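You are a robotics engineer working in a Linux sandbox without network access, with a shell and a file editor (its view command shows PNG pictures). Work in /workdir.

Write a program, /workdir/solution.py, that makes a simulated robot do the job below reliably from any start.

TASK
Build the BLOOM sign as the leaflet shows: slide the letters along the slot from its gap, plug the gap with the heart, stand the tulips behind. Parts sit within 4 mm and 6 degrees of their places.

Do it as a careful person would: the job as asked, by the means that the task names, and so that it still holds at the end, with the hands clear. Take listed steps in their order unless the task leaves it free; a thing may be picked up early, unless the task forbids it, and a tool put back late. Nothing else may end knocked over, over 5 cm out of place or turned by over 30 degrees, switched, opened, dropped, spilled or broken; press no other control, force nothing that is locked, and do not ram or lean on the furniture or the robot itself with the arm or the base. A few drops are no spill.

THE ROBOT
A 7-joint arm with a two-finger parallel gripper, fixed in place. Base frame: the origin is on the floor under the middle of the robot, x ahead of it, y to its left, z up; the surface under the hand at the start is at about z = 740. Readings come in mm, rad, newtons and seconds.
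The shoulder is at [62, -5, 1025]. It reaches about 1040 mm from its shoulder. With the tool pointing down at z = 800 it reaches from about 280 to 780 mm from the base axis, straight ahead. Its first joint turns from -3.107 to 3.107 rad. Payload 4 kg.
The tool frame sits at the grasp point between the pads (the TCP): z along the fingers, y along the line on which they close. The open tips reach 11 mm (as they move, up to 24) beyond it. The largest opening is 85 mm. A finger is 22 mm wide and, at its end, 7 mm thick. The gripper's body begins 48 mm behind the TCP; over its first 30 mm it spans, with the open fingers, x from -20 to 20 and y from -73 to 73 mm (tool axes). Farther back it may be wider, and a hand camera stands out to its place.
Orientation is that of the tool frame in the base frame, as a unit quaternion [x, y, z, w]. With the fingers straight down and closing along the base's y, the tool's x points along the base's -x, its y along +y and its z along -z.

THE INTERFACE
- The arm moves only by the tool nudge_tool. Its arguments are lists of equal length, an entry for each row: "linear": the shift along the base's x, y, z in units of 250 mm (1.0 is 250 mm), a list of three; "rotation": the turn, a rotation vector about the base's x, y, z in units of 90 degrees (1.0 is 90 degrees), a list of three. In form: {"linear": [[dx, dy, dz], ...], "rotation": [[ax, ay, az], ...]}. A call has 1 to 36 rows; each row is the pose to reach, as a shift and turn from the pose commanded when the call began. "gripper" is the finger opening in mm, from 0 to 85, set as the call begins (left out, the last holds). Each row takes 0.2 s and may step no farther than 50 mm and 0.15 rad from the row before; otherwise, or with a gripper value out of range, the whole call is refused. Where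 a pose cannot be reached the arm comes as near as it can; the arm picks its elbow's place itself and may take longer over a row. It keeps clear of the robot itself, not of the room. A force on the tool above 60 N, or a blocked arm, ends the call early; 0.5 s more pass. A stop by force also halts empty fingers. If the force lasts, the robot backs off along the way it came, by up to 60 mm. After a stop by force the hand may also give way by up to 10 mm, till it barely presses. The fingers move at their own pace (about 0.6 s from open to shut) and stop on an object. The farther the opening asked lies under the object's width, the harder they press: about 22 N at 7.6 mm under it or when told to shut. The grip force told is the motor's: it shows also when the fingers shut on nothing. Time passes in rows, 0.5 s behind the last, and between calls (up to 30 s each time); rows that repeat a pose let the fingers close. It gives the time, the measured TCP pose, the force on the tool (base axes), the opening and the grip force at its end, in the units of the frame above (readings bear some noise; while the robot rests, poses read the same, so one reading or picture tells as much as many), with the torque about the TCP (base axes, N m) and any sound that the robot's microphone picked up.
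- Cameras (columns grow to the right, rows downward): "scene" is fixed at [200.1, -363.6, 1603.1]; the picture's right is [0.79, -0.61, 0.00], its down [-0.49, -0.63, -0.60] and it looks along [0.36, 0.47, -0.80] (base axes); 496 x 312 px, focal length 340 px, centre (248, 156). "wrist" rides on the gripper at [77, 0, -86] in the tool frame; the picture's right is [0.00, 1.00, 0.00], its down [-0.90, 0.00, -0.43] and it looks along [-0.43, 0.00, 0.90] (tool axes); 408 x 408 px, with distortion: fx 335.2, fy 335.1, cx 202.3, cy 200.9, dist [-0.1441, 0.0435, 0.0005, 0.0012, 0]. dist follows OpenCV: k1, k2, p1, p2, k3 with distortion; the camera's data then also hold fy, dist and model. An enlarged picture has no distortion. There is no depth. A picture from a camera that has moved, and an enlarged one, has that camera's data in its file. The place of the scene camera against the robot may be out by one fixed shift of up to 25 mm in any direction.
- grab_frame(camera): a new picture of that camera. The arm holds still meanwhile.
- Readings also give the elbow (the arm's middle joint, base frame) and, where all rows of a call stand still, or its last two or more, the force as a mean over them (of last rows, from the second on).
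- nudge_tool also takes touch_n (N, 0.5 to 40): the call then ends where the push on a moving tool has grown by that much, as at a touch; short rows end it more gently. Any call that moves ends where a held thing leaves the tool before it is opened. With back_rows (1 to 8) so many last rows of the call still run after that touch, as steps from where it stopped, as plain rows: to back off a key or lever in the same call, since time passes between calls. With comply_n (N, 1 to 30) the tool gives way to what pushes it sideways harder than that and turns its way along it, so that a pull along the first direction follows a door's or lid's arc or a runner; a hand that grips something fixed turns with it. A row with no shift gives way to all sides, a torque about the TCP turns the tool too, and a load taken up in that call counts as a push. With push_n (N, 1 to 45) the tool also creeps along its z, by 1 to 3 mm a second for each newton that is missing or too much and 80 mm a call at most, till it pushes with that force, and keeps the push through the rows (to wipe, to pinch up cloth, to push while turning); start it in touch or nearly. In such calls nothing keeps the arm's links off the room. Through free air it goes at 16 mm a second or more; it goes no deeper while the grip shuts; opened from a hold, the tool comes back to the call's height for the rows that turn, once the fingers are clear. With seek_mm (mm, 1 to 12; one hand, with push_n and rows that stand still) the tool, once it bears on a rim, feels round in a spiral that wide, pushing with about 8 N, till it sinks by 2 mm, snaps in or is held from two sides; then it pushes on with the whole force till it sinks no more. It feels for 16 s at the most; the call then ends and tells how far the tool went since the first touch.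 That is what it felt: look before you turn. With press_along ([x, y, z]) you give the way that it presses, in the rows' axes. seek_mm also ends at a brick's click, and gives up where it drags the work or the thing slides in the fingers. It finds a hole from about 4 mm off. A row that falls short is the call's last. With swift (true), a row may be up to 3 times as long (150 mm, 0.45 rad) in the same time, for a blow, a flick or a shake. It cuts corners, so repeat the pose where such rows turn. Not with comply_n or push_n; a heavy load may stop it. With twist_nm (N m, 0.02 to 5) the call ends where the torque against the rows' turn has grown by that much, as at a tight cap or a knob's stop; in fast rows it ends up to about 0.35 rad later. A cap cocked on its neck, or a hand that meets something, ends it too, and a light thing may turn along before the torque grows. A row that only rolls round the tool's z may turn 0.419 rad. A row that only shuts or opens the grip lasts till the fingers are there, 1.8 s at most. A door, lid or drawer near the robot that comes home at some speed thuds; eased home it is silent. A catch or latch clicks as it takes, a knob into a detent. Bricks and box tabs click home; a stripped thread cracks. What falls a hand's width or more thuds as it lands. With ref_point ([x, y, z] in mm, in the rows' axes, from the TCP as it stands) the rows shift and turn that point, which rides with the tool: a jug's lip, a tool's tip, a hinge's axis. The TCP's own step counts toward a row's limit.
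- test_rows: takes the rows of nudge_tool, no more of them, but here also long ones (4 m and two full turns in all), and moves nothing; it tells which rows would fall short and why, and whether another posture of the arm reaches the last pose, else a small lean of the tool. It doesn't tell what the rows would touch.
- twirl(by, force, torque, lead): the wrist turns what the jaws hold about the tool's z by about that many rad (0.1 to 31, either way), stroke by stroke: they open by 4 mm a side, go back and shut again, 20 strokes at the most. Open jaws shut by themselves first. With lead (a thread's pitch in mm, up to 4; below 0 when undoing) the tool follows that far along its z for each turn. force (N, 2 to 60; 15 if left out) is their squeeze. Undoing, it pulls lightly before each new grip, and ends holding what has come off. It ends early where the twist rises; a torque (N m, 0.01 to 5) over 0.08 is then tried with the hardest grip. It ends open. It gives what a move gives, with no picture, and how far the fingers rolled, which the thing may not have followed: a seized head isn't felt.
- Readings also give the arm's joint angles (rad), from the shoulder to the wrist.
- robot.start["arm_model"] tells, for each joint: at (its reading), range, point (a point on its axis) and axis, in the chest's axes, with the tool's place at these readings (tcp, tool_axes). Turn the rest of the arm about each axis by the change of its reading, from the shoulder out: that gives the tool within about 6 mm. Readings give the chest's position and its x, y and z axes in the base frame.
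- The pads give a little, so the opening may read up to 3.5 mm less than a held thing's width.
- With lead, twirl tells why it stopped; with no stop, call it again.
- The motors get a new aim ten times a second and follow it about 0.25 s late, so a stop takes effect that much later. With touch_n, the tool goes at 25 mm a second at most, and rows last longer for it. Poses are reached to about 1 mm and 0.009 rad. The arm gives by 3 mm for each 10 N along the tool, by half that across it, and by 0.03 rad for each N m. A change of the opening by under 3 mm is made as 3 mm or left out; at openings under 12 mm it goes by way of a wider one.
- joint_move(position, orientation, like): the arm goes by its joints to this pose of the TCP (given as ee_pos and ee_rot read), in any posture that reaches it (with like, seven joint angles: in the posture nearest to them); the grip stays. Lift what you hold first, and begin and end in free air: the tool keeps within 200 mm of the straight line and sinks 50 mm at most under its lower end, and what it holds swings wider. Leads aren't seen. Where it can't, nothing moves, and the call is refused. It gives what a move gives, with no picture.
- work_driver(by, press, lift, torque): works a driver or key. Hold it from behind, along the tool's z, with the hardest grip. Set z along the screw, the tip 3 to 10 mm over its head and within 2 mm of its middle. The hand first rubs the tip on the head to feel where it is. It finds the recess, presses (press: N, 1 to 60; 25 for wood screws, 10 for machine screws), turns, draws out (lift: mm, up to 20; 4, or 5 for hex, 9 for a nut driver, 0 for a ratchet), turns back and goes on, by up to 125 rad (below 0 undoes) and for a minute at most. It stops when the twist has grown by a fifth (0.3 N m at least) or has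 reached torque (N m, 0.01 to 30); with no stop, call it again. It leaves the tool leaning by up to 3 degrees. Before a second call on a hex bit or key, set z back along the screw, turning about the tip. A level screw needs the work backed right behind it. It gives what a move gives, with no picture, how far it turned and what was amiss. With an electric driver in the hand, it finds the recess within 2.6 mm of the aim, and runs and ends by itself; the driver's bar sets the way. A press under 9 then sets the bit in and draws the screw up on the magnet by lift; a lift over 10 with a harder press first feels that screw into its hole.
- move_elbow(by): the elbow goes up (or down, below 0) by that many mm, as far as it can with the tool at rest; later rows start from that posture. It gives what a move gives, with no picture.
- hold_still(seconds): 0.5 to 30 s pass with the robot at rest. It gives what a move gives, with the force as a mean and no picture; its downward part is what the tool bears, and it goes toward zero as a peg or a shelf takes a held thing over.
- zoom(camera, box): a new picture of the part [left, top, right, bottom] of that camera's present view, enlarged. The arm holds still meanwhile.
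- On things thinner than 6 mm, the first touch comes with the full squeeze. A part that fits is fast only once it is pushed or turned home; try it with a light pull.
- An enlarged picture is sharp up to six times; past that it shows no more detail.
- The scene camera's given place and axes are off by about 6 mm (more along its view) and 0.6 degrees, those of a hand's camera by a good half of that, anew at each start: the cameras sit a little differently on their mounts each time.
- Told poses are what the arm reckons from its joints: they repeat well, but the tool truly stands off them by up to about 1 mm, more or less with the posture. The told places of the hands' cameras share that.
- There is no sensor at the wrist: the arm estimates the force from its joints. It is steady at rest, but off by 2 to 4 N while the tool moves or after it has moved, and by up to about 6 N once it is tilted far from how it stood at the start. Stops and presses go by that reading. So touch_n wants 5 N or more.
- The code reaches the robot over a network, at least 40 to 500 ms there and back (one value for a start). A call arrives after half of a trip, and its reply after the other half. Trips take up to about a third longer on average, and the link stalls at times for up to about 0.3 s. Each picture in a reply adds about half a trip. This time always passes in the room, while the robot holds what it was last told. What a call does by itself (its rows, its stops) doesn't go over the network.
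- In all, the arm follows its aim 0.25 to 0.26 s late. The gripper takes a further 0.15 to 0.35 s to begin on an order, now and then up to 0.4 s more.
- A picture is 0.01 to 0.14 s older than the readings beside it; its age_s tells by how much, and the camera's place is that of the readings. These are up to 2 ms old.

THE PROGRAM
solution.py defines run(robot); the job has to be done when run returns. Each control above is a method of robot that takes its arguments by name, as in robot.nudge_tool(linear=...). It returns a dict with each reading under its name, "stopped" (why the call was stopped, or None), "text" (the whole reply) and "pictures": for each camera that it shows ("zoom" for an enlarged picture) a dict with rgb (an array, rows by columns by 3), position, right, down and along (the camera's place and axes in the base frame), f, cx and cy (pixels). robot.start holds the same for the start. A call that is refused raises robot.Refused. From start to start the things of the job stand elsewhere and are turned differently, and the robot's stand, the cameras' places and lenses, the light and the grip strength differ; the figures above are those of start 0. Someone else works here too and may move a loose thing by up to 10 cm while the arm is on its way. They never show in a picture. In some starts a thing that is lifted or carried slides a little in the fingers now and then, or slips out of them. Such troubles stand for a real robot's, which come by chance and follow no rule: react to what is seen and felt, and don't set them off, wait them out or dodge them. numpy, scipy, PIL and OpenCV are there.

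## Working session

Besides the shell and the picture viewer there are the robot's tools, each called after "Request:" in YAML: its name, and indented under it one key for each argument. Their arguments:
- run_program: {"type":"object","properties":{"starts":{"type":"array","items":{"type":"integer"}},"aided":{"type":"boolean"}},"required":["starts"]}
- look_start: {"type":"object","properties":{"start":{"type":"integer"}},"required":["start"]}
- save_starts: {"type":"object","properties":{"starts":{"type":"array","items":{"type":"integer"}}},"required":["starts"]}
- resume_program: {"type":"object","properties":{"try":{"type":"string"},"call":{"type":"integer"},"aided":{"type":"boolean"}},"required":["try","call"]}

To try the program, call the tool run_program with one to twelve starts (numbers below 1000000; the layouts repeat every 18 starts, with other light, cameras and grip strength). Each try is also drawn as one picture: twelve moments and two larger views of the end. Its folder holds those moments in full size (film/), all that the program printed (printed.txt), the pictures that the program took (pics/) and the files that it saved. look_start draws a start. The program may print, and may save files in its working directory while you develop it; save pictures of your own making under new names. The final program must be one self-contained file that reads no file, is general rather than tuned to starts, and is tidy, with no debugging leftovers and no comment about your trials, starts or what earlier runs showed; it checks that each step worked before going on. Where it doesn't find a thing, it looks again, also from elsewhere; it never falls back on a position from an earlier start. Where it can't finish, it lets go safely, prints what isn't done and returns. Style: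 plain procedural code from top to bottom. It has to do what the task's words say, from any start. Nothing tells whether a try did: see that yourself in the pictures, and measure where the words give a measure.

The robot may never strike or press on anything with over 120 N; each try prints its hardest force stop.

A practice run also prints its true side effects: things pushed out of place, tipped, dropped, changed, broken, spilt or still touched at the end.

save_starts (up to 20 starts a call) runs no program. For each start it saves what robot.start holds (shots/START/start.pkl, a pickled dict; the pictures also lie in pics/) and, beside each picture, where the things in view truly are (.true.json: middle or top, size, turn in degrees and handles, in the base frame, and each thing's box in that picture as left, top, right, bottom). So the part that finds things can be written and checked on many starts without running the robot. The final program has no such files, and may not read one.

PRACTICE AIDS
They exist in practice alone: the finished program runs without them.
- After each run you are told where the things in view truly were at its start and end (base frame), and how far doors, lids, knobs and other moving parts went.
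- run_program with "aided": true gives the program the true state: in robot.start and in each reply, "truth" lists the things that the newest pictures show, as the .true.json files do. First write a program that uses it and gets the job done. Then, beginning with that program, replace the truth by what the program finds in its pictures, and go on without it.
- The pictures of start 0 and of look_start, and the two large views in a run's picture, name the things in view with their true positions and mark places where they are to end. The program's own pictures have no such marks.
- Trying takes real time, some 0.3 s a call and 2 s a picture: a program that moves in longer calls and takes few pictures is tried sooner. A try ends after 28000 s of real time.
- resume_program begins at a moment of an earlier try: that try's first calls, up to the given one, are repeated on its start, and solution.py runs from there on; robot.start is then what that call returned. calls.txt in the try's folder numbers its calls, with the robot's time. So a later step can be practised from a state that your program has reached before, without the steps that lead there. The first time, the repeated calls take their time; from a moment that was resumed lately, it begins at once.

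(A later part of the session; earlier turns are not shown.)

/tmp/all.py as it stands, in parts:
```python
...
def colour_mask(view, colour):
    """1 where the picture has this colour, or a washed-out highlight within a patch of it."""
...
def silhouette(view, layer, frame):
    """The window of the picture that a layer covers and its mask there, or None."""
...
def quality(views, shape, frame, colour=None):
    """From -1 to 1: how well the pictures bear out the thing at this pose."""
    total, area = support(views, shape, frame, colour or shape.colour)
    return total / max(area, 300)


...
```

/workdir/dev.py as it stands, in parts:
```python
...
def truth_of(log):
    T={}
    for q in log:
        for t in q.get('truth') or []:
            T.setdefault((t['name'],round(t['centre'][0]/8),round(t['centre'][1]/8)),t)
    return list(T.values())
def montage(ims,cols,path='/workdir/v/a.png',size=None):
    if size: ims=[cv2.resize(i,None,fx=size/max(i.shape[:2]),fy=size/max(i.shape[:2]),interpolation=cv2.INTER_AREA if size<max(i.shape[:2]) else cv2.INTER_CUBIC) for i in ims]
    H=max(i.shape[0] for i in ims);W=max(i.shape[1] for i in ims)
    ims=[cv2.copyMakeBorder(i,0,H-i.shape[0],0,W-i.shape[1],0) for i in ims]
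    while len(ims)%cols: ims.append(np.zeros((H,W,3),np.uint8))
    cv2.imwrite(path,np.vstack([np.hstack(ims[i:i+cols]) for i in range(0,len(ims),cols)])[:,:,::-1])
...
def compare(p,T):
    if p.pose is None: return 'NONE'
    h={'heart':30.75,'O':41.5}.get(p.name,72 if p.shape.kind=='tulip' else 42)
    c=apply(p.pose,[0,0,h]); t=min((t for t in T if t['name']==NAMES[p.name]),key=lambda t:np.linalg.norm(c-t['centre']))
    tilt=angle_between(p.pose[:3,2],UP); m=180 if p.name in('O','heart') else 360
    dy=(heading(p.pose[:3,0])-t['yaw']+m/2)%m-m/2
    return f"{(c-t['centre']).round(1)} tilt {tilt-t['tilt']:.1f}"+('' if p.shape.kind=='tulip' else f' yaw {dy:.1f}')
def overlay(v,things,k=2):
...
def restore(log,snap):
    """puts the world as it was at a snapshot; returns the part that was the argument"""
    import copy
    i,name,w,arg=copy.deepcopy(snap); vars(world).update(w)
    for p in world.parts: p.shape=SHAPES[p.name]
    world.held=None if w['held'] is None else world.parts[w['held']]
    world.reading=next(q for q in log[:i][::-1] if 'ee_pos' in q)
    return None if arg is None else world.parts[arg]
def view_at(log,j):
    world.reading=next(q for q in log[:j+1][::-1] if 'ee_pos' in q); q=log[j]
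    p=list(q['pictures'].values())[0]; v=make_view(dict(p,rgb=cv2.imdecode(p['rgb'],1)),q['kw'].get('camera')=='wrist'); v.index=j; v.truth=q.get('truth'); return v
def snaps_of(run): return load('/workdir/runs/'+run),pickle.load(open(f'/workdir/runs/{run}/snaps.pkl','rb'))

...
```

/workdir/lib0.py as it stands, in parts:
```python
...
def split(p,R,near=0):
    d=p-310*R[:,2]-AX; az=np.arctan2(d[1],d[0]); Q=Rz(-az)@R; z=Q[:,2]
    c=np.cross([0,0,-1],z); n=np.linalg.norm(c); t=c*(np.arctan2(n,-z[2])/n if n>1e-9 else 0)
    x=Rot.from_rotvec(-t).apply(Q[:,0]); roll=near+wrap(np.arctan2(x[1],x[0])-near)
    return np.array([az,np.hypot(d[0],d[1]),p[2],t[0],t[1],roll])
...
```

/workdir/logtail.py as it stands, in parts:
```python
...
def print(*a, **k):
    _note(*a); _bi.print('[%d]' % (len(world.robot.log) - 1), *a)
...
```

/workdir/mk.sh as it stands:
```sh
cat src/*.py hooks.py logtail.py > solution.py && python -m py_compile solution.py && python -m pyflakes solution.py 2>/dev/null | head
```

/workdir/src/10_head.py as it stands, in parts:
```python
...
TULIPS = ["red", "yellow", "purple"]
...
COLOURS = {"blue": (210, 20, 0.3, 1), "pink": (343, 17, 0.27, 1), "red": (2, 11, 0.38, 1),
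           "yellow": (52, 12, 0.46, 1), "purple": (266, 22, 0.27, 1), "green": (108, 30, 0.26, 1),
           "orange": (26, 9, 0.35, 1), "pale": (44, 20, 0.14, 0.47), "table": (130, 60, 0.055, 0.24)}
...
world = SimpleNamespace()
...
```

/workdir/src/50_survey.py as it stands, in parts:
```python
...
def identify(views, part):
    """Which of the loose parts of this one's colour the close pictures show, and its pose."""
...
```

```bash
cd /workdir && sed -n 44,72p src/60_plan.py && awk 'length>120{print FILENAME": "FNR": "length}' src/*.py; sh mk.sh; ls -la solution.py
```

```text
    return tulip_grips() if shape.kind == "tulip" else block_grips(shape)


def upturned(frame):
    """A tulip's pose, rolled about its stem so that its x points as far up as it can."""
    side = unit(np.cross(frame[:3, 2], UP + (1e-6, 0, 0)))
    return pose(frame[:3, 3], np.column_stack([np.cross(side, frame[:3, 2]), side, frame[:3, 2]]))


def rolls(frame, step=10):
    return np.array([frame @ pose(axes=turn("z", roll)) for roll in range(0, 360, step)])


def effort(tools, grip, boxes):
    """How awkward it is to grip or let go at each of these tool poses; infinite where it can't be done."""
    cost = np.full(len(tools), np.inf)
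    backed = tools @ pose((0, 0, -HOVER))
    able = np.flatnonzero((tools[:, 2, 2] < -0.55) & reachable(tools) & reachable(backed)
                          & reachable(shifted(tools, 30 * UP)))
    shut, spread = hand_balls(grip.width), hand_balls(grip.opening)
    low = (ball_centres(tools, shut)[..., 2] - shut[:, 3]).min(1) - world.table
    able = able[low[able] > 0.4]
    if len(able):
        tools = tools[able]
        boxes = [b for b in boxes if distance_to([b], tools[:, :3, 3]).min() < 330]
        sweep = [(tools @ pose((0, 0, -back)), spread) for back in (0, 20, 50)]
        sweep += [(shifted(tools, rise * UP), shut) for rise in (0, 35)]
        free = np.min([clearance(poses, balls + np.outer(balls[:, 3] > 5, (0, 0, 0, 2)), boxes)
                       for poses, balls in sweep], axis=0)
-rw-r--r-- 1 agent agent 81196 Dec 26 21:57 solution.py
```

Request:
run_program:
  starts: [18,0,21,26,29,31,32,35]
  aided: true

```text
start 18: the program did not end by itself; ended at 16757 s after 6711 calls; force stops 0; side effects: none; picture: runs/023_start18/film.png
truly, at the start (base frame, mm): sign letter b middle [618.0, -272.0, 782.0], turned -118.0 degrees; sign letter l middle [533.0, -235.0, 782.0], turned 83.0 degrees; sign letter o middle [549.0, 403.0, 781.0], turned 142.0 degrees; sign letter o middle [436.0, 275.0, 781.0], turned -98.0 degrees; sign letter m middle [688.0, -226.0, 782.0], turned -96.0 degrees; heart block middle [795.0, 19.0, 771.0], turned 23.0 degrees; red wooden tulip middle [708.0, -82.0, 751.0], turned 91.0 degrees; yellow wooden tulip middle [720.0, 168.0, 751.0], turned -90.0 degrees; purple wooden tulip middle [711.0, 52.0, 818.0], turned -90.0 degrees; slotted sign plinth middle [590.0, 40.0, 755.0], turned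 -90.0 degrees; drying block middle [709.0, 53.0, 755.0], turned -90.0 degrees
truly, at the end (base frame, mm): sign letter b middle [572.0, 185.0, 794.0], turned -90.0 degrees; sign letter l middle [571.0, 129.0, 794.0], turned -90.0 degrees; sign letter o middle [571.0, 73.0, 793.0], turned 90.0 degrees; sign letter o middle [605.0, 17.0, 777.0], turned 90.0 degrees; sign letter m middle [688.0, -226.0, 782.0], turned -96.0 degrees; heart block middle [795.0, 19.0, 771.0], turned 23.0 degrees; red wooden tulip middle [708.0, -82.0, 751.0], turned 91.0 degrees; yellow wooden tulip middle [720.0, 168.0, 751.0], turned -90.0 degrees; purple wooden tulip middle [711.0, 52.0, 818.0], turned -90.0 degrees
[169] Setback: the O does not stand at its place
[1348] Setback: the work does not get on
[2523] Setback: the work does not get on
[3698] Setback: the work does not get on
[4873] Setback: the work does not get on
[6048] Setback: the work does not get on

start 0: the program ran to its end; ended at 753 s after 320 calls; force stops 0; side effects: none; picture: runs/023_start0/film.png
truly, at the start (base frame, mm): sign letter b middle [618.0, -272.0, 782.0], turned -118.0 degrees; sign letter l middle [533.0, -235.0, 782.0], turned 83.0 degrees; sign letter o middle [549.0, 403.0, 781.0], turned 142.0 degrees; sign letter o middle [436.0, 275.0, 781.0], turned -98.0 degrees; sign letter m middle [688.0, -226.0, 782.0], turned -96.0 degrees; heart block middle [795.0, 19.0, 771.0], turned 23.0 degrees; red wooden tulip middle [708.0, -82.0, 751.0], turned 91.0 degrees; yellow wooden tulip middle [720.0, 168.0, 751.0], turned -90.0 degrees; purple wooden tulip middle [711.0, 52.0, 818.0], turned -90.0 degrees; slotted sign plinth middle [590.0, 40.0, 755.0], turned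 -90.0 degrees
truly, at the end (base frame, mm): sign letter b middle [571.0, 185.0, 794.0], turned -90.0 degrees; sign letter l middle [572.0, 129.0, 794.0], turned -90.0 degrees; sign letter o middle [571.0, 18.0, 793.0], turned -90.0 degrees; sign letter o middle [572.0, 73.0, 793.0], turned 90.0 degrees; sign letter m middle [571.0, -38.0, 794.0], turned -90.0 degrees; heart block middle [572.0, -98.0, 783.0], turned -90.0 degrees; red wooden tulip middle [614.0, 152.0, 820.0], turned 177.0 degrees; yellow wooden tulip middle [614.0, 39.0, 820.0], turned 178.0 degrees; purple wooden tulip middle [613.0, -69.0, 820.0], turned 49.0 degrees; slotted sign plinth middle [590.0, 41.0, 755.0], turned -90.0 degrees; drying block middle [709.0, 53.0, 755.0], turned -90.0 degrees
[320] The sign is built.
[320] rims 0 parks 2 tilts [0, 1, 2] real 1312

start 21: the program ran to its end; ended at 639 s after 290 calls; force stops 0; side effects: none; picture: runs/023_start21/film.png
truly, at the start (base frame, mm): sign letter b middle [267.0, -685.0, 782.0], turned 66.0 degrees; sign letter l middle [194.0, -479.0, 782.0], turned 41.0 degrees; sign letter o middle [676.0, -90.0, 781.0], turned -125.0 degrees; sign letter o middle [514.0, -191.0, 781.0], turned -52.0 degrees; sign letter m middle [428.0, -682.0, 782.0], turned -131.0 degrees; heart block middle [661.0, -251.0, 771.0], turned 119.0 degrees; red wooden tulip middle [417.0, -576.0, 818.0], turned -128.0 degrees; yellow wooden tulip middle [361.0, -249.0, 751.0], turned 73.0 degrees; purple wooden tulip middle [460.0, -521.0, 818.0], turned -128.0 degrees
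truly, at the end (base frame, mm): sign letter b middle [500.0, -309.0, 794.0], turned -135.0 degrees; sign letter l middle [461.0, -349.0, 794.0], turned -135.0 degrees; sign letter o middle [382.0, -428.0, 793.0], turned 45.0 degrees; sign letter o middle [421.0, -388.0, 793.0], turned 45.0 degrees; sign letter m middle [342.0, -467.0, 794.0], turned -136.0 degrees; heart block middle [299.0, -511.0, 783.0], turned 45.0 degrees; red wooden tulip middle [507.0, -361.0, 820.0], turned 26.0 degrees; yellow wooden tulip middle [427.0, -441.0, 820.0], turned 100.0 degrees; purple wooden tulip middle [348.0, -520.0, 820.0], turned 8.0 degrees; slotted sign plinth middle [411.0, -424.0, 755.0], turned -135.0 degrees; drying block middle [459.0, -519.0, 755.0], turned -128.0 degrees
[290] The sign is built.
[290] rims 1 parks 1 tilts [0, 0, 0] real 1105

start 26: the program ran to its end; ended at 685 s after 285 calls; force stops 0; side effects: none; picture: runs/023_start26/film.png
truly, at the start (base frame, mm): sign letter b middle [633.0, -350.0, 782.0], turned -31.0 degrees; sign letter l middle [507.0, -218.0, 782.0], turned -67.0 degrees; sign letter o middle [508.0, 368.0, 781.0], turned -39.0 degrees; sign letter o middle [481.0, 256.0, 781.0], turned 76.0 degrees; sign letter m middle [661.0, -272.0, 782.0], turned -63.0 degrees; heart block middle [608.0, 429.0, 771.0], turned -22.0 degrees; red wooden tulip middle [723.0, -130.0, 751.0], turned -124.0 degrees; yellow wooden tulip middle [694.0, 88.0, 818.0], turned -84.0 degrees; purple wooden tulip middle [701.0, 19.0, 818.0], turned -84.0 degrees; slotted sign plinth middle [590.0, 40.0, 755.0], turned -90.0 degrees; drying block middle [699.0, 20.0, 755.0], turned -84.0 degrees
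truly, at the end (base frame, mm): sign letter b middle [572.0, 185.0, 794.0], turned -90.0 degrees; sign letter l middle [572.0, 129.0, 794.0], turned -90.0 degrees; sign letter o middle [572.0, 73.0, 793.0], turned 90.0 degrees; sign letter o middle [573.0, 18.0, 793.0], turned -90.0 degrees; sign letter m middle [573.0, -38.0, 794.0], turned -90.0 degrees; heart block middle [572.0, -100.0, 783.0], turned 90.0 degrees; red wooden tulip middle [614.0, 153.0, 820.0], turned -161.0 degrees; yellow wooden tulip middle [614.0, 44.0, 820.0], turned 48.0 degrees; purple wooden tulip middle [613.0, -69.0, 820.0], turned 63.0 degrees; slotted sign plinth middle [590.0, 41.0, 755.0], turned -90.0 degrees; drying block middle [699.0, 19.0, 755.0], turned -84.0 degrees
[285] The sign is built.
[285] rims 5 parks 1 tilts [0, 3, 2] real 1217

start 29: the program ran to its end; ended at 1599 s after 540 calls; force stops 0; side effects: none; picture: runs/023_start29/film.png
truly, at the start (base frame, mm): sign letter b middle [51.0, -653.0, 782.0], turned -161.0 degrees; sign letter l middle [129.0, -617.0, 782.0], turned -162.0 degrees; sign letter o middle [697.0, -150.0, 781.0], turned -98.0 degrees; sign letter o middle [590.0, -131.0, 781.0], turned -123.0 degrees; sign letter m middle [176.0, -688.0, 782.0], turned -169.0 degrees; heart block middle [285.0, -429.0, 771.0], turned -108.0 degrees; red wooden tulip middle [411.0, -596.0, 818.0], turned -135.0 degrees; yellow wooden tulip middle [537.0, -463.0, 751.0], turned 43.0 degrees; purple wooden tulip middle [460.0, -547.0, 818.0], turned -135.0 degrees; slotted sign plinth middle [375.0, -460.0, 755.0], turned -135.0 degrees
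truly, at the end (base frame, mm): sign letter b middle [465.0, -345.0, 794.0], turned -135.0 degrees; sign letter l middle [426.0, -384.0, 794.0], turned -135.0 degrees; sign letter o middle [347.0, -463.0, 793.0], turned 45.0 degrees; sign letter o middle [386.0, -424.0, 793.0], turned 45.0 degrees; sign letter m middle [307.0, -502.0, 794.0], turned -135.0 degrees; heart block middle [285.0, -429.0, 771.0], turned -108.0 degrees; red wooden tulip middle [411.0, -596.0, 818.0], turned -135.0 degrees; yellow wooden tulip middle [537.0, -463.0, 751.0], turned 43.0 degrees; purple wooden tulip middle [460.0, -547.0, 818.0], turned -135.0 degrees; slotted sign plinth middle [376.0, -459.0, 755.0], turned -135.0 degrees; drying block middle [460.0, -544.0, 755.0], turned -135.0 degrees; sign leaflet middle [766.0, -519.0, 873.0], turned -132.0 degrees
[173] Setback: the heart is not clearly seen
[206] Setback: the heart is not clearly seen
[239] Setback: the heart is not clearly seen
[272] Setback: the heart is not clearly seen
[305] Setback: the heart is not clearly seen
[338] Setback: the heart is not clearly seen
[371] Setback: the heart is not clearly seen
[406] Setback: the heart is not clearly seen
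[439] Setback: the heart is not clearly seen
[472] Setback: the heart is not clearly seen
[505] Setback: the heart is not clearly seen
[538] Setback: the heart is not clearly seen
[540] Not done: heart, red, yellow, purple
[540] rims 0 parks 0 tilts [2, 84, 2] real 2712

start 31: the program ran to its end; ended at 683 s after 323 calls; force stops 0; side effects: none; picture: runs/023_start31/film.png
truly, at the start (base frame, mm): sign letter b middle [642.0, -310.0, 782.0], turned 84.0 degrees; sign letter l middle [506.0, -270.0, 782.0], turned -68.0 degrees; sign letter o middle [604.0, 365.0, 781.0], turned -80.0 degrees; sign letter o middle [466.0, 225.0, 781.0], turned -122.0 degrees; sign letter m middle [662.0, -215.0, 782.0], turned 125.0 degrees; heart block middle [679.0, 405.0, 771.0], turned 111.0 degrees; red wooden tulip middle [694.0, -102.0, 751.0], turned 25.0 degrees; yellow wooden tulip middle [681.0, 135.0, 818.0], turned -83.0 degrees; purple wooden tulip middle [689.0, 65.0, 818.0], turned -83.0 degrees
truly, at the end (base frame, mm): sign letter b middle [571.0, 185.0, 794.0], turned -90.0 degrees; sign letter l middle [572.0, 129.0, 794.0], turned -90.0 degrees; sign letter o middle [571.0, 18.0, 793.0], turned 90.0 degrees; sign letter o middle [571.0, 73.0, 793.0], turned 90.0 degrees; sign letter m middle [571.0, -38.0, 794.0], turned -90.0 degrees; heart block middle [570.0, -98.0, 783.0], turned -90.0 degrees; red wooden tulip middle [612.0, 154.0, 820.0], turned 174.0 degrees; yellow wooden tulip middle [613.0, 41.0, 820.0], turned 34.0 degrees; purple wooden tulip middle [612.0, -69.0, 820.0], turned 70.0 degrees; slotted sign plinth middle [589.0, 41.0, 755.0], turned -90.0 degrees; drying block middle [687.0, 66.0, 755.0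], turned -83.0 degrees
[323] The sign is built.
[323] rims 5 parks 1 tilts [2, 0, 3] real 1190

start 32: the program ran to its end; ended at 762 s after 313 calls; force stops 0; side effects: none; picture: runs/023_start32/film.png
truly, at the start (base frame, mm): sign letter b middle [680.0, -468.0, 782.0], turned 84.0 degrees; sign letter l middle [604.0, -380.0, 782.0], turned 77.0 degrees; sign letter o middle [565.0, 301.0, 781.0], turned 109.0 degrees; sign letter o middle [426.0, 81.0, 781.0], turned -82.0 degrees; sign letter m middle [663.0, -344.0, 782.0], turned -102.0 degrees; heart block middle [655.0, 312.0, 771.0], turned 36.0 degrees; red wooden tulip middle [731.0, -104.0, 751.0], turned -41.0 degrees; yellow wooden tulip middle [765.0, 95.0, 818.0], turned -105.0 degrees; purple wooden tulip middle [747.0, 28.0, 818.0], turned -105.0 degrees; slotted sign plinth middle [590.0, -60.0, 755.0], turned -90.0 degrees
truly, at the end (base frame, mm): sign letter b middle [572.0, 85.0, 794.0], turned -90.0 degrees; sign letter l middle [572.0, 29.0, 794.0], turned -90.0 degrees; sign letter o middle [572.0, -82.0, 793.0], turned -90.0 degrees; sign letter o middle [572.0, -27.0, 793.0], turned 90.0 degrees; sign letter m middle [572.0, -138.0, 794.0], turned -90.0 degrees; heart block middle [572.0, -198.0, 783.0], turned -90.0 degrees; red wooden tulip middle [614.0, 55.0, 820.0], turned -12.0 degrees; yellow wooden tulip middle [616.0, -60.0, 820.0], turned 43.0 degrees; purple wooden tulip middle [614.0, -171.0, 820.0], turned 63.0 degrees; slotted sign plinth middle [590.0, -59.0, 755.0], turned -90.0 degrees; drying block middle [745.0, 29.0, 755.0], turned -105.0 degrees
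[313] The sign is built.
[313] rims 6 parks 1 tilts [2, 2, 0] real 1304

start 35: the program ran to its end; ended at 797 s after 393 calls; force stops 0; side effects: none; picture: runs/023_start35/film.png
truly, at the start (base frame, mm): sign letter b middle [53.0, -648.0, 782.0], turned -160.0 degrees; sign letter l middle [140.0, -575.0, 782.0], turned -106.0 degrees; sign letter o middle [731.0, -49.0, 781.0], turned 63.0 degrees; sign letter o middle [579.0, -124.0, 781.0], turned -133.0 degrees; sign letter m middle [240.0, -677.0, 782.0], turned -124.0 degrees; heart block middle [679.0, -266.0, 771.0], turned -23.0 degrees; red wooden tulip middle [453.0, -563.0, 818.0], turned -133.0 degrees; yellow wooden tulip middle [549.0, -461.0, 818.0], turned -133.0 degrees; purple wooden tulip middle [501.0, -512.0, 818.0], turned -133.0 degrees; slotted sign plinth middle [410.0, -424.0, 755.0], turned -135.0 degrees
truly, at the end (base frame, mm): sign letter b middle [500.0, -309.0, 794.0], turned -135.0 degrees; sign letter l middle [461.0, -348.0, 794.0], turned -135.0 degrees; sign letter o middle [421.0, -388.0, 793.0], turned -135.0 degrees; sign letter o middle [382.0, -427.0, 793.0], turned 45.0 degrees; sign letter m middle [342.0, -467.0, 794.0], turned -135.0 degrees; heart block middle [300.0, -509.0, 783.0], turned -135.0 degrees; red wooden tulip middle [510.0, -361.0, 820.0], turned 25.0 degrees; yellow wooden tulip middle [428.0, -440.0, 820.0], turned 6.0 degrees; purple wooden tulip middle [351.0, -518.0, 820.0], turned 0.0 degrees; slotted sign plinth middle [411.0, -424.0, 755.0], turned -135.0 degrees; drying block middle [500.0, -510.0, 755.0], turned -133.0 degrees
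[47]  stopped in row 11: the held thing left the tool; the commanded pose is [233.3, -625.2, 908.5]
[47]  thud
[47] Setback: the B has left the fingers
[393] The sign is built.
[393] rims 3 parks 2 tilts [2, 0, 2] real 1292
```

```bash
cd /workdir; ls runs/023_start18 | head; ls runs/023_start18/pics | wc -l; sed -n 140,240p runs/023_start18/calls.txt | cut -c1-150; df -h /workdir | tail -1
```

```text
calls.txt
film
film.png
pics
printed.txt
solution.py
5442
140 318.0 s nudge_tool
141 318.0 s grab_frame
142 318.9 s nudge_tool
143 322.1 s nudge_tool
144 323.0 s nudge_tool
145 324.4 s nudge_tool
146 326.4 s nudge_tool
147 332.4 s nudge_tool
148 332.5 s grab_frame
149 334.4 s nudge_tool
150 335.5 s nudge_tool
151 336.3 s nudge_tool
152 337.3 s nudge_tool
153 354.5 s nudge_tool
154 355.5 s nudge_tool
155 356.8 s nudge_tool
156 356.9 s grab_frame
157 358.3 s nudge_tool
158 359.3 s nudge_tool
159 360.0 s nudge_tool
160 360.8 s nudge_tool
161 361.6 s nudge_tool
162 363.3 s nudge_tool
163 364.5 s nudge_tool
164 365.7 s nudge_tool
165 370.5 s nudge_tool
166 372.3 s nudge_tool
167 373.5 s nudge_tool
168 375.0 s nudge_tool
169 375.1 s grab_frame
170 377.0 s move_elbow
171 382.5 s nudge_tool
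172 382.5 s grab_frame
173 384.6 s nudge_tool
174 384.6 s grab_frame
175 386.7 s nudge_tool
176 386.8 s grab_frame
177 388.8 s nudge_tool
178 388.9 s grab_frame
179 390.9 s nudge_tool
180 391.0 s grab_frame
181 393.1 s nudge_tool
182 393.1 s grab_frame
183 395.2 s nudge_tool
184 395.3 s grab_frame
185 397.5 s nudge_tool
186 397.5 s grab_frame
187 399.6 s nudge_tool
188 399.7 s grab_frame
189 401.7 s nudge_tool
190 401.8 s grab_frame
191 404.0 s nudge_tool
192 404.0 s grab_frame
193 441.1 s nudge_tool
194 441.1 s zoom
195 447.6 s nudge_tool
196 447.7 s zoom
197 455.5 s nudge_tool
198 455.6 s zoom
199 459.6 s nudge_tool
200 459.7 s zoom
201 486.2 s nudge_tool
202 489.3 s nudge_tool
203 491.1 s nudge_tool
204 497.2 s nudge_tool
205 498.2 s nudge_tool
206 499.6 s nudge_tool
207 505.0 s nudge_tool
208 505.1 s grab_frame
209 507.1 s nudge_tool
210 507.2 s grab_frame
211 509.2 s nudge_tool
212 509.3 s grab_frame
213 511.3 s nudge_tool
214 511.4 s grab_frame
215 513.5 s nudge_tool
216 513.5 s grab_frame
217 515.6 s nudge_tool
218 515.7 s grab_frame
219 517.7 s nudge_tool
220 517.8 s grab_frame
221 520.0 s nudge_tool
222 520.1 s grab_frame
223 522.1 s nudge_tool
224 522.2 s grab_frame
225 524.3 s nudge_tool
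226 524.3 s grab_frame
227 526.4 s nudge_tool
228 526.5 s grab_frame
229 536.6 s nudge_tool
230 536.7 s zoom
231 540.9 s nudge_tool
232 541.0 s zoom
233 568.0 s nudge_tool
234 571.2 s nudge_tool
235 573.0 s nudge_tool
236 579.2 s nudge_tool
237 580.2 s nudge_tool
238 581.6 s nudge_tool
239 587.0 s nudge_tool
240 587.1 s grab_frame
/dev/vda        252G  4.7G   77G   6% /
```

```bash
cd /workdir && cat > t46.py <<'E'
exec(open("dev.py").read())
log,S=snaps_of('023_start29'); ims=[]
for sn in [s for s in S if s[1]=='inspect' and s[2]['parts'][s[3]].name=='heart'][:2]:
    part=restore(log,sn); print(compare(part,truth_of(log)))
    idx=[j for j in range(sn[0],min(sn[0]+9,len(log))) if log[j]['call']=='zoom' and log[j]['tag']=='inspect'][:4]
    V=[view_at(log,j) for j in idx][:2]
    w,f=identify(V,part); part.pose=f; print(compare(part,V[0].truth),quality(V,part.shape,f),[round(quality([v],part.shape,f),2) for v in V],world.gains)
    ims+=[overlay(v,[(part.shape,f)],1) for v in V]
    ims+=[np.dstack([colour_mask(v,'pink'),colour_mask(v,'pale'),v.taken]).astype('u1')*255 for v in V]
montage(ims,4,size=380)
E
python t46.py
```

```text
[ 0.6 -1.  -0.2] tilt 0.0 yaw 0.2
[ 1.3 -0.4 -0.2] tilt 0.0 yaw -0.5 0.4900406323696429 [np.float64(0.96), np.float64(-0.02)] [1.05 1.1  1.14]
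[ 1.3 -0.4 -0.2] tilt 0.0 yaw -0.3
[ 1.  -0.2 -0.2] tilt 0.0 yaw -0.3 0.4483205769392763 [np.float64(0.97), np.float64(-0.11)] [1.05 1.1  1.14]
```

View /workdir/v/a.png

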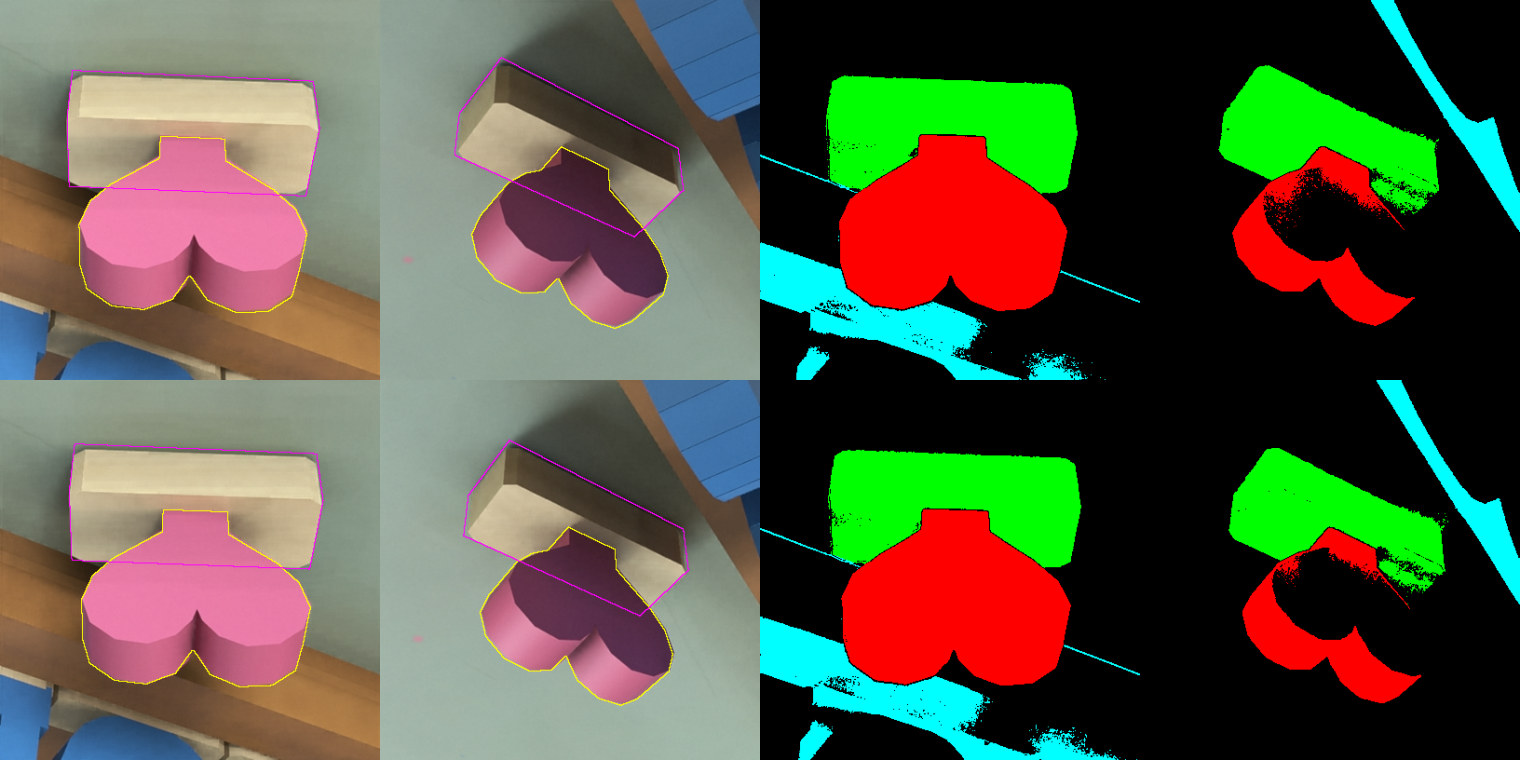

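```bash
cd /workdir && ls runs/023_start18/pics | sed -n 100,150p | tr '\n' ' '; python - <<'E'
exec(open('/workdir/dev.py').read())
F=sorted(glob.glob('/workdir/runs/023_start18/pics/*.png'),key=lambda f:int(os.path.basename(f).split('_')[0]))
print(len(F),[os.path.basename(f) for f in F[40:75]])
E
cat runs/023_start18/pics/$(ls runs/023_start18/pics | grep json | sed -n 60p) | head -c 900
```

```text
1026_zoom.png 1034_wrist.json 1034_wrist.png 1036_wrist.json 1036_wrist.png 1038_wrist.json 1038_wrist.png 103_zoom.json 103_zoom.png 1040_wrist.json 1040_wrist.png 1042_wrist.json 1042_wrist.png 1044_wrist.json 1044_wrist.png 1046_wrist.json 1046_wrist.png 1048_wrist.json 1048_wrist.png 1050_wrist.json 1050_wrist.png 1052_wrist.json 1052_wrist.png 1054_wrist.json 1054_wrist.png 1056_zoom.json 1056_zoom.png 1058_zoom.json 1058_zoom.png 105_zoom.json 105_zoom.png 1067_wrist.json 1067_wrist.png 1069_wrist.json 1069_wrist.png 1071_wrist.json 1071_wrist.png 1073_wrist.json 1073_wrist.png 1075_wrist.json 1075_wrist.png 1077_wrist.json 1077_wrist.png 1079_wrist.json 1079_wrist.png 1081_wrist.json 1081_wrist.png 1083_wrist.json 1083_wrist.png 1085_wrist.json 1085_wrist.png 2721 ['117_wrist.png', '129_wrist.png', '131_zoom.png', '134_zoom.png', '136_wrist.png', '144_wrist.png', '158_wrist.png', '160_zoom.png', '162_zoom.png', '165_wrist.png', '173_wrist.png', '182_wrist.png', '196_wrist.png', '199_wrist.png', '201_wrist.png', '203_wrist.png', '205_wrist.png', '207_wrist.png', '209_wrist.png', '212_wrist.png', '214_wrist.png', '216_wrist.png', '218_wrist.png', '220_wrist.png', '223_zoom.png', '225_zoom.png', '227_zoom.png', '229_zoom.png', '238_wrist.png', '240_wrist.png', '242_wrist.png', '244_wrist.png', '247_wrist.png', '249_wrist.png', '251_wrist.png']
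{"position": [697.4, -49.8, 1150.4], "right": [-0.0769, -0.997, -0.0007], "down": [-0.9832, 0.0759, -0.1656], "along": [0.1652, -0.0121, -0.9861], "f": 335.2, "cx": 202.3, "cy": 200.9, "fy": 335.1, "dist": [-0.1441, 0.0435, 0.0005, 0.0012, 0], "model": "radial", "age_s": 0.109}
```

```bash
cd /workdir && python - <<'E'
exec(open('/workdir/dev.py').read())
F=sorted(glob.glob('/workdir/runs/023_start18/pics/*.png'),key=lambda f:int(os.path.basename(f).split('_')[0]))
Z=[f for f in F if 'zoom' in f and int(os.path.basename(f).split('_')[0])>230]
sel=[F[i] for i in (49,50,51,52,64,65,66,67)]+Z[:3]+Z[-1:]
print([os.path.basename(f) for f in sel])
montage([cv2.imread(f)[:,:,::-1] for f in sel],4,size=340)
E
sed -n 118,140p runs/023_start18/calls.txt | tr '\n' ';'; awk '$4=="nudge_tool"{n++} $4!="nudge_tool"{if(n>2)printf "%d@%d ",n,$1; n=0}' runs/023_start18/calls.txt | cut -c1-900
```

```text
['165_wrist.png', '173_wrist.png', '182_wrist.png', '196_wrist.png', '223_zoom.png', '225_zoom.png', '227_zoom.png', '229_zoom.png', '261_zoom.png', '264_zoom.png', '296_zoom.png', '6778_zoom.png']
118 271.1 s nudge_tool;119 272.5 s nudge_tool;120 274.4 s nudge_tool;121 281.3 s nudge_tool;122 281.4 s grab_frame;123 283.2 s nudge_tool;124 284.1 s nudge_tool;125 284.9 s nudge_tool;126 285.7 s nudge_tool;127 286.4 s nudge_tool;128 288.5 s nudge_tool;129 289.6 s nudge_tool;130 290.8 s nudge_tool;131 297.9 s nudge_tool;132 299.8 s nudge_tool;133 300.9 s nudge_tool;134 302.3 s nudge_tool;135 302.4 s grab_frame;136 307.3 s nudge_tool;137 307.4 s zoom;138 313.5 s nudge_tool;139 313.6 s zoom;140 318.0 s nudge_tool;6@73 10@84 6@98 10@109 6@122 12@135 6@148 7@156 12@169 7@208 7@240 7@272 7@304 7@336 7@368 7@400 7@432 7@464 7@496 7@528 7@560 7@592 7@624 7@656 7@688 7@720 7@752 7@784 7@816 7@848 7@880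 7@912 7@944 7@976 7@1008 7@1040 7@1072 7@1104 7@1136 7@1168 7@1200 7@1232 7@1264 7@1296 7@1328 7@1383 7@1415 7@1447 7@1479 7@1511 7@1543 7@1575 7@1607 7@1639 7@1671 7@1703 7@1735 7@1767 7@1799 7@1831 7@1863 7@1895 7@1927 7@1959 7@1991 7@2023 7@2055 7@2087 7@2119 7@2151 7@2183 7@2215 7@2247 7@2279 7@2311 7@2343 7@2375 7@2407 7@2439 7@2471 7@2503 7@2558 7@2590 7@2622 7@2654 7@2686 7@2718 7@2750 7@2782 7@2814 7@2846 7@2878 7@2910 7@2942 7@2974 7@3006 7@3038 7@3070 7@3102 7@3134 7@3166 7@3198 7@3230 7@3262 7@3294 7@3326 7@3358 7@3390 7@3422 7@3454 7@3486 7@3518 7@3550 7@3582 7@3614 7@3646 7@3678 7@3733 7@3765 7@3797 7@3829 7@3861 7@3893 7@3925 7@3957 7@3989 7@4021 7@4053 7@4085 7@4117 7@4149 7@4181 7@4213 7@
```

View /workdir/v/a.png

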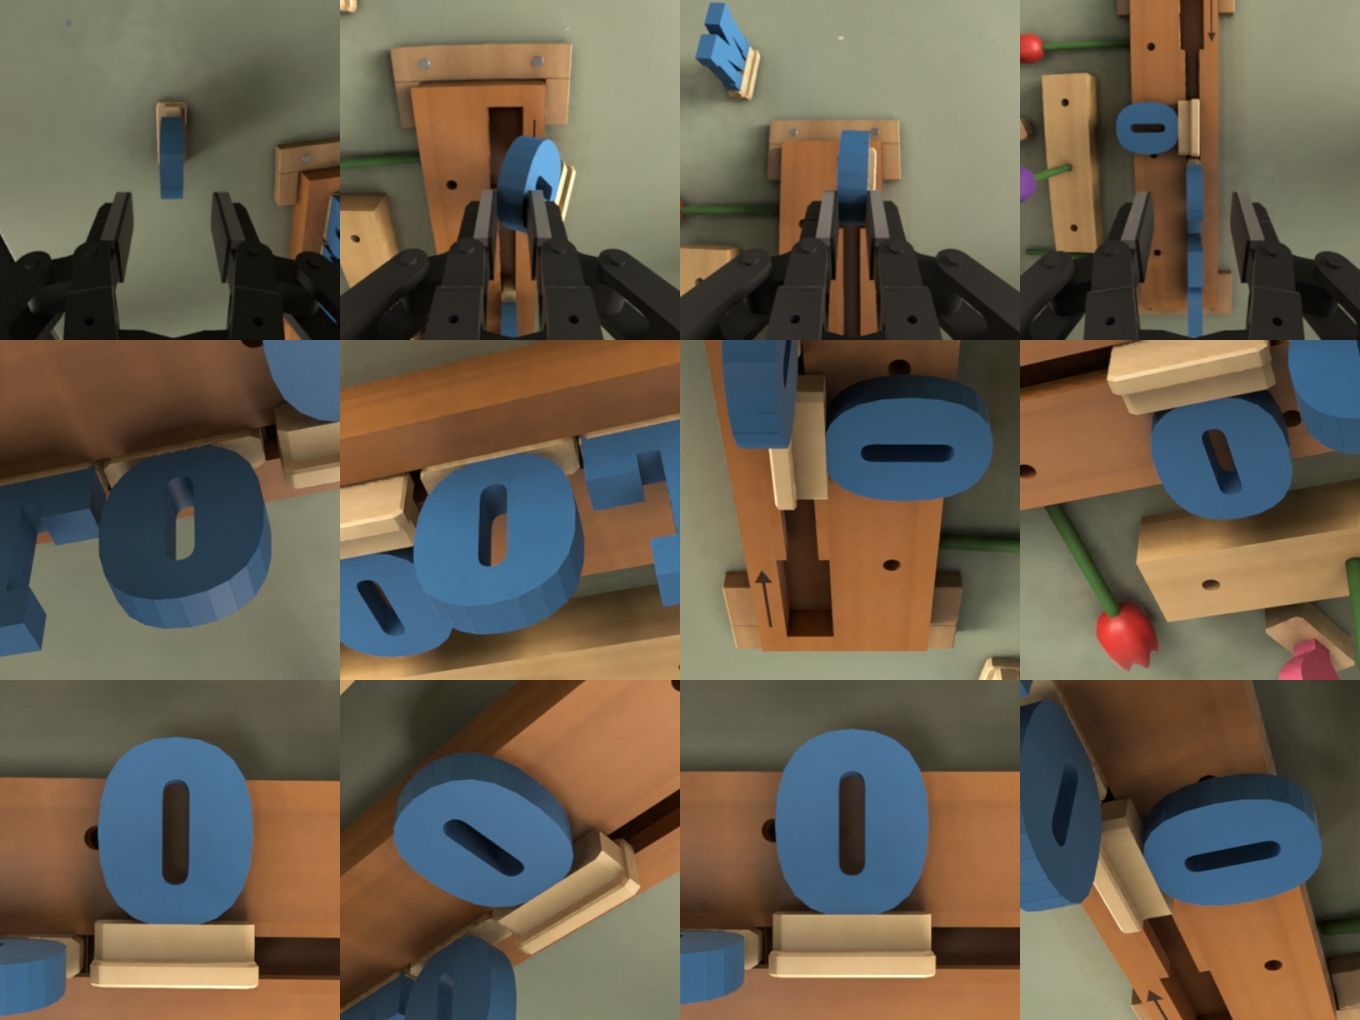

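```bash
cd /workdir && cat > t47.py <<'E'
exec(open("dev.py").read())
log,S=snaps_of('022_start18')
for j in range(151,174):
    q=log[j]; T=[t for t in q.get('truth') or [] if t['name']=='sign letter o']
    if 'ee_pos' in q: P=np.array(q['ee_pos'])
    T=sorted(T,key=lambda t:np.linalg.norm(np.array(t['centre'])-P))[:1]
    print(j,q['call'][:5],q['tag'][:9],q.get('ee_pos'),q.get('gripper_width'),q.get('force'),[(t['centre'],t['yaw'],t['tilt']) for t in T],(q.get('stopped') or '')[:30])
# all in-hand sightings of blocks
for r in sorted(glob.glob('runs/02[123]_*')):
    if not os.path.exists(r+'/log.pkl'): continue
    for l in open(r+'/notes.txt'):
        if 'sight_load' in l and not any(c in l for c in TULIPS) and ('turned 0' not in l or max(abs(x) for x in eval(l.split('moved ')[1].split(' turned')[0]))>6): print(r[5:],l.strip())
E
python t47.py
```

```text
151 nudge take_hold [436.2, 275.2, 799.1] 38.4 [0.1, 0.3, 0.1] [([436.0, 275.0, 781.0], -98.0, 0)] 
152 nudge take_hold [435.7, 274.9, 799.1] 38.4 [-0.2, 0.7, 0.1] [([436.0, 275.0, 781.0], -98.0, 0)] 
153 nudge take_hold [435.7, 274.9, 799.1] 13.9 [-0.3, 0.6, 0.0] [([436.0, 275.0, 781.0], -98.0, 0)] 
154 nudge  [435.6, 275.3, 833.7] 13.6 [3.3, 0.1, -1.7] [([436.0, 275.0, 785.0], -98.0, 0)] 
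155 nudge  [570.0, -98.4, 865.4] 15.6 [-1.8, 1.4, 1.9] [([554.0, -76.0, 814.0], 68.0, 53)] 
156 grab_ sight_loa None None None [([554.0, -76.0, 814.0], 67.0, 53)] 
157 nudge  [574.0, -72.8, 887.2] 14.5 [2.2, -0.5, -0.3] [([566.0, -97.0, 831.0], 81.0, 11)] 
158 nudge lower_int [574.1, -72.8, 866.1] 14.5 [1.2, 1.5, 10.1] [([566.0, -100.0, 811.0], 82.0, 10)] 
159 nudge lower_int [576.1, -72.4, 862.9] 14.8 [2.3, 3.3, 19.2] [([567.0, -100.0, 811.0], 82.0, 12)] 
160 nudge lower_int [571.3, -72.3, 855.1] 15.6 [1.5, 2.4, 18.9] [([565.0, -100.0, 811.0], 82.0, 8)] 
161 nudge lower_int [572.0, -72.5, 855.0] 15.6 [1.3, 3.1, 18.0] [([565.0, -100.0, 811.0], 82.0, 9)] 
162 nudge lower_int [571.9, -72.6, 855.0] 15.6 [1.5, 1.9, 16.0] [([565.0, -101.0, 811.0], 82.0, 8)] 
163 nudge lower_int [572.4, -72.8, 855.0] 15.6 [0.8, 1.6, 14.1] [([566.0, -101.0, 811.0], 82.0, 8)] 
164 nudge lower_int [572.5, -72.9, 855.0] 15.6 [1.1, 1.4, 14.1] [([566.0, -101.0, 811.0], 82.0, 8)] 
165 nudge lower_int [572.8, -73.2, 855.1] 15.6 [0.5, 2.0, 16.0] [([566.0, -101.0, 811.0], 82.0, 8)] 
166 nudge lower_int [573.0, -73.2, 855.0] 15.6 [1.1, 0.5, 15.7] [([567.0, -101.0, 811.0], 82.0, 8)] 
167 nudge lower_int [573.1, -72.4, 855.4] 13.9 [1.5, 0.7, 3.7] [([571.0, -101.0, 811.0], 88.0, 2)] stopped in row 2: the force on
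168 nudge feel_into [574.4, -67.9, 837.6] 13.6 [0.4, 0.5, 1.4] [([574.0, -96.0, 794.0], 90.0, 1)] stopped in row 1: it sank and 
169 nudge slide_hom [574.4, -67.9, 837.6] 26.4 [1.2, 0.4, 0.2] [([573.0, -96.0, 793.0], 90.0, 0)] 
170 nudge slide_hom [574.4, -67.9, 837.6] 13.6 [1.2, 0.3, 0.3] [([574.0, -96.0, 794.0], 90.0, 1)] 
171 nudge slide_hom [573.9, 88.3, 837.6] 13.9 [-0.1, -1.1, 0.4] [([573.0, 60.0, 794.0], 90.0, 1)] 
172 nudge slide_hom [574.7, 102.7, 837.5] 13.9 [0.9, -6.4, 0.1] [([574.0, 74.0, 794.0], 90.0, 1)] 
173 nudge  [574.7, 102.6, 837.6] 38.4 [2.5, -1.2, 0.5] [([573.0, 73.0, 793.0], 90.0, 0)] 
021_start3 [73] sight_load L moved [-2.9, 0.4, 5.7] turned 5 err[-0.9, 0.4, -1.3] tilt 5.1/4 dyaw -0.2
021_start9 [62] sight_load B moved [-0.1, -0.0, 21.1] turned 0 err[0.9, 0.9, -0.8] tilt 0.4/1 dyaw 0.0
022_start18 [156] sight_load O moved [-44.1, 2.0, 14.0] turned 48 err[13.4, -9.5, 6.2] tilt 48.1/53 dyaw 21.8
022_start18 [246] sight_load heart moved [-2.3, 0.9, 10.8] turned 0 err[-0.9, -0.2, -2.4] tilt 0.0/4 dyaw -0.1
023_start21 [48] sight_load B moved [-1.4, -1.4, 6.5] turned 0 err[-1.8, 0.6, -2.1] tilt 0.2/2 dyaw -0.1
023_start21 [73] sight_load L moved [7.2, 0.3, 32.9] turned 0 err[-1.3, 0.6, -0.2] tilt 0.3/1 dyaw 0.3
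023_start26 [105] sight_load O moved [0.0, -0.7, 13.4] turned 0 err[0.6, 0.8, -0.0] tilt 0.4/0 dyaw 0.3
023_start31 [214] sight_load heart moved [-0.0, 0.2, 14.1] turned 0 err[-1.4, -0.5, 1.8] tilt 0.0/1 dyaw -0.2
023_start32 [135] sight_load O moved [0.0, -1.1, 6.2] turned 0 err[2.1, -2.1, -0.6] tilt 0.3/0 dyaw 0.2
023_start35 [268] sight_load M moved [-0.1, 0.2, 17.7] turned 0 err[1.1, 0.7, -0.4] tilt 0.1/2 dyaw -0.1
023_start35 [299] sight_load heart moved [0.1, -0.1, 16.0] turned 0 err[0.0, -0.8, 1.4] tilt 0.4/0 dyaw 0.0
```

```bash
cd /workdir && cat > t48.py <<'E'
exec(open("dev.py").read())
import collections
D=collections.defaultdict(list)
for r in sorted(glob.glob('runs/02[123]_*')):
    if not os.path.exists(r+'/log.pkl'): continue
    log,S=snaps_of(r[5:])
    for a,b in zip(S,S[1:]):
        if a[1]!='inspect' or b[1]!='take_hold': continue
        part=restore(log,b)
        for j in [j for j in range(a[0],b[0]) if log[j]['call']=='zoom']:
            v=view_at(log,j)
            for col,layer in part.shape.layers.items():
                if col=='pale': continue
                d=silhouette(v,layer,part.pose)
                if not d: continue
                m=np.zeros_like(v.free); m[d[0]]=d[1]; m=cv2.erode(m,np.ones((9,9) if col!='green' else (7,7)))&v.free
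                if m.sum()<200: continue
                hsv=cv2.cvtColor((v.rgb*world.gains/255).astype('f4'),cv2.COLOR_RGB2HSV)[m>0]; ok=colour_mask(v,col)[m>0]>0
                hsv[:,0]=(hsv[:,0]-COLOURS[col][0]+180)%360-180+COLOURS[col][0]
                D[col].append((ok.mean(),r[5:],j,np.median(hsv[~ok],0) if (~ok).any() else None,np.percentile(hsv[:,0],[5,95]),np.percentile(hsv[:,1],[5])))
for c,L in D.items():
    L.sort(key=lambda x:x[0]); H=np.array([x[4] for x in L]); Sa=np.array([x[5] for x in L])
    print(c,COLOURS[c],len(L),'hue5',np.percentile(H[:,0],[0,3,50]).round(),'hue95',np.percentile(H[:,1],[50,97,100]).round(),'sat5',np.percentile(Sa,[0,3,50]).round(2))
    for x in L[:4]: print('    %.2f'%x[0],x[1],x[2],x[3])
E
timeout 500 python t48.py
```

```text
blue (210, 20, 0.3, 1) 276 hue5 [204. 205. 208.] hue95 [212. 215. 216.] sat5 [0.29 0.36 0.59]
    0.91 022_start18 119 [214.65   0.29   1.35]
    0.95 022_start34 36 [215.78   0.28   1.26]
    0.98 022_start24 52 [214.87   0.28   0.55]
    0.99 023_start0 90 [212.5    0.29   0.84]
pink (343, 17, 0.27, 1) 56 hue5 [321. 326. 339.] hue95 [347. 357. 359.] sat5 [0.28 0.36 0.48]
    0.85 021_start11 163 [322.54   0.51   0.29]
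    0.97 021_start20 199 [360.23   0.49   0.29]
    0.97 023_start26 173 [360.38   0.53   0.27]
    1.00 021_start1 357 [297.39   0.19   0.94]
red (2, 11, 0.38, 1) 90 hue5 [-9. -6. -2.] hue95 [ 5. 11. 91.] sat5 [0.17 0.28 0.45]
    0.89 022_start33 283 [-3.99  0.18  0.97]
    0.90 021_start1 380 [-3.09  0.23  0.66]
    0.90 021_start3 224 [-9.13  0.32  0.83]
    0.91 021_start14 347 [-6.54  0.32  0.97]
green (108, 30, 0.26, 1) 224 hue5 [-50.   2. 100.] hue95 [120. 276. 277.] sat5 [0.28 0.3  0.36]
    0.73 021_start20 254 [40.38  0.38  0.55]
    0.73 021_start8 220 [39.68  0.41  0.65]
    0.74 023_start32 234 [39.82  0.44  0.65]
    0.74 022_start25 227 [38.94  0.42  0.52]
yellow (52, 12, 0.46, 1) 78 hue5 [39. 40. 43.] hue95 [ 49.  81. 100.] sat5 [0.16 0.2  0.5 ]
    0.88 022_start33 36 [44.46  0.3   0.82]
    0.89 022_start23 260 [39.65  0.82  0.42]
    0.89 022_start27 261 [43.87  0.43  0.79]
    0.92 021_start8 187 [42.6   0.44  0.57]
purple (266, 22, 0.27, 1) 56 hue5 [240. 246. 256.] hue95 [270. 285. 290.] sat5 [0.16 0.21 0.32]
    0.90 023_start32 202 [247.1    0.12   0.63]
    0.93 021_start1 444 [289.11   0.3    0.1 ]
    0.93 021_start11 213 [180.98   0.13   0.67]
    0.93 021_start9 200 [239.37   0.12   0.65]
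```

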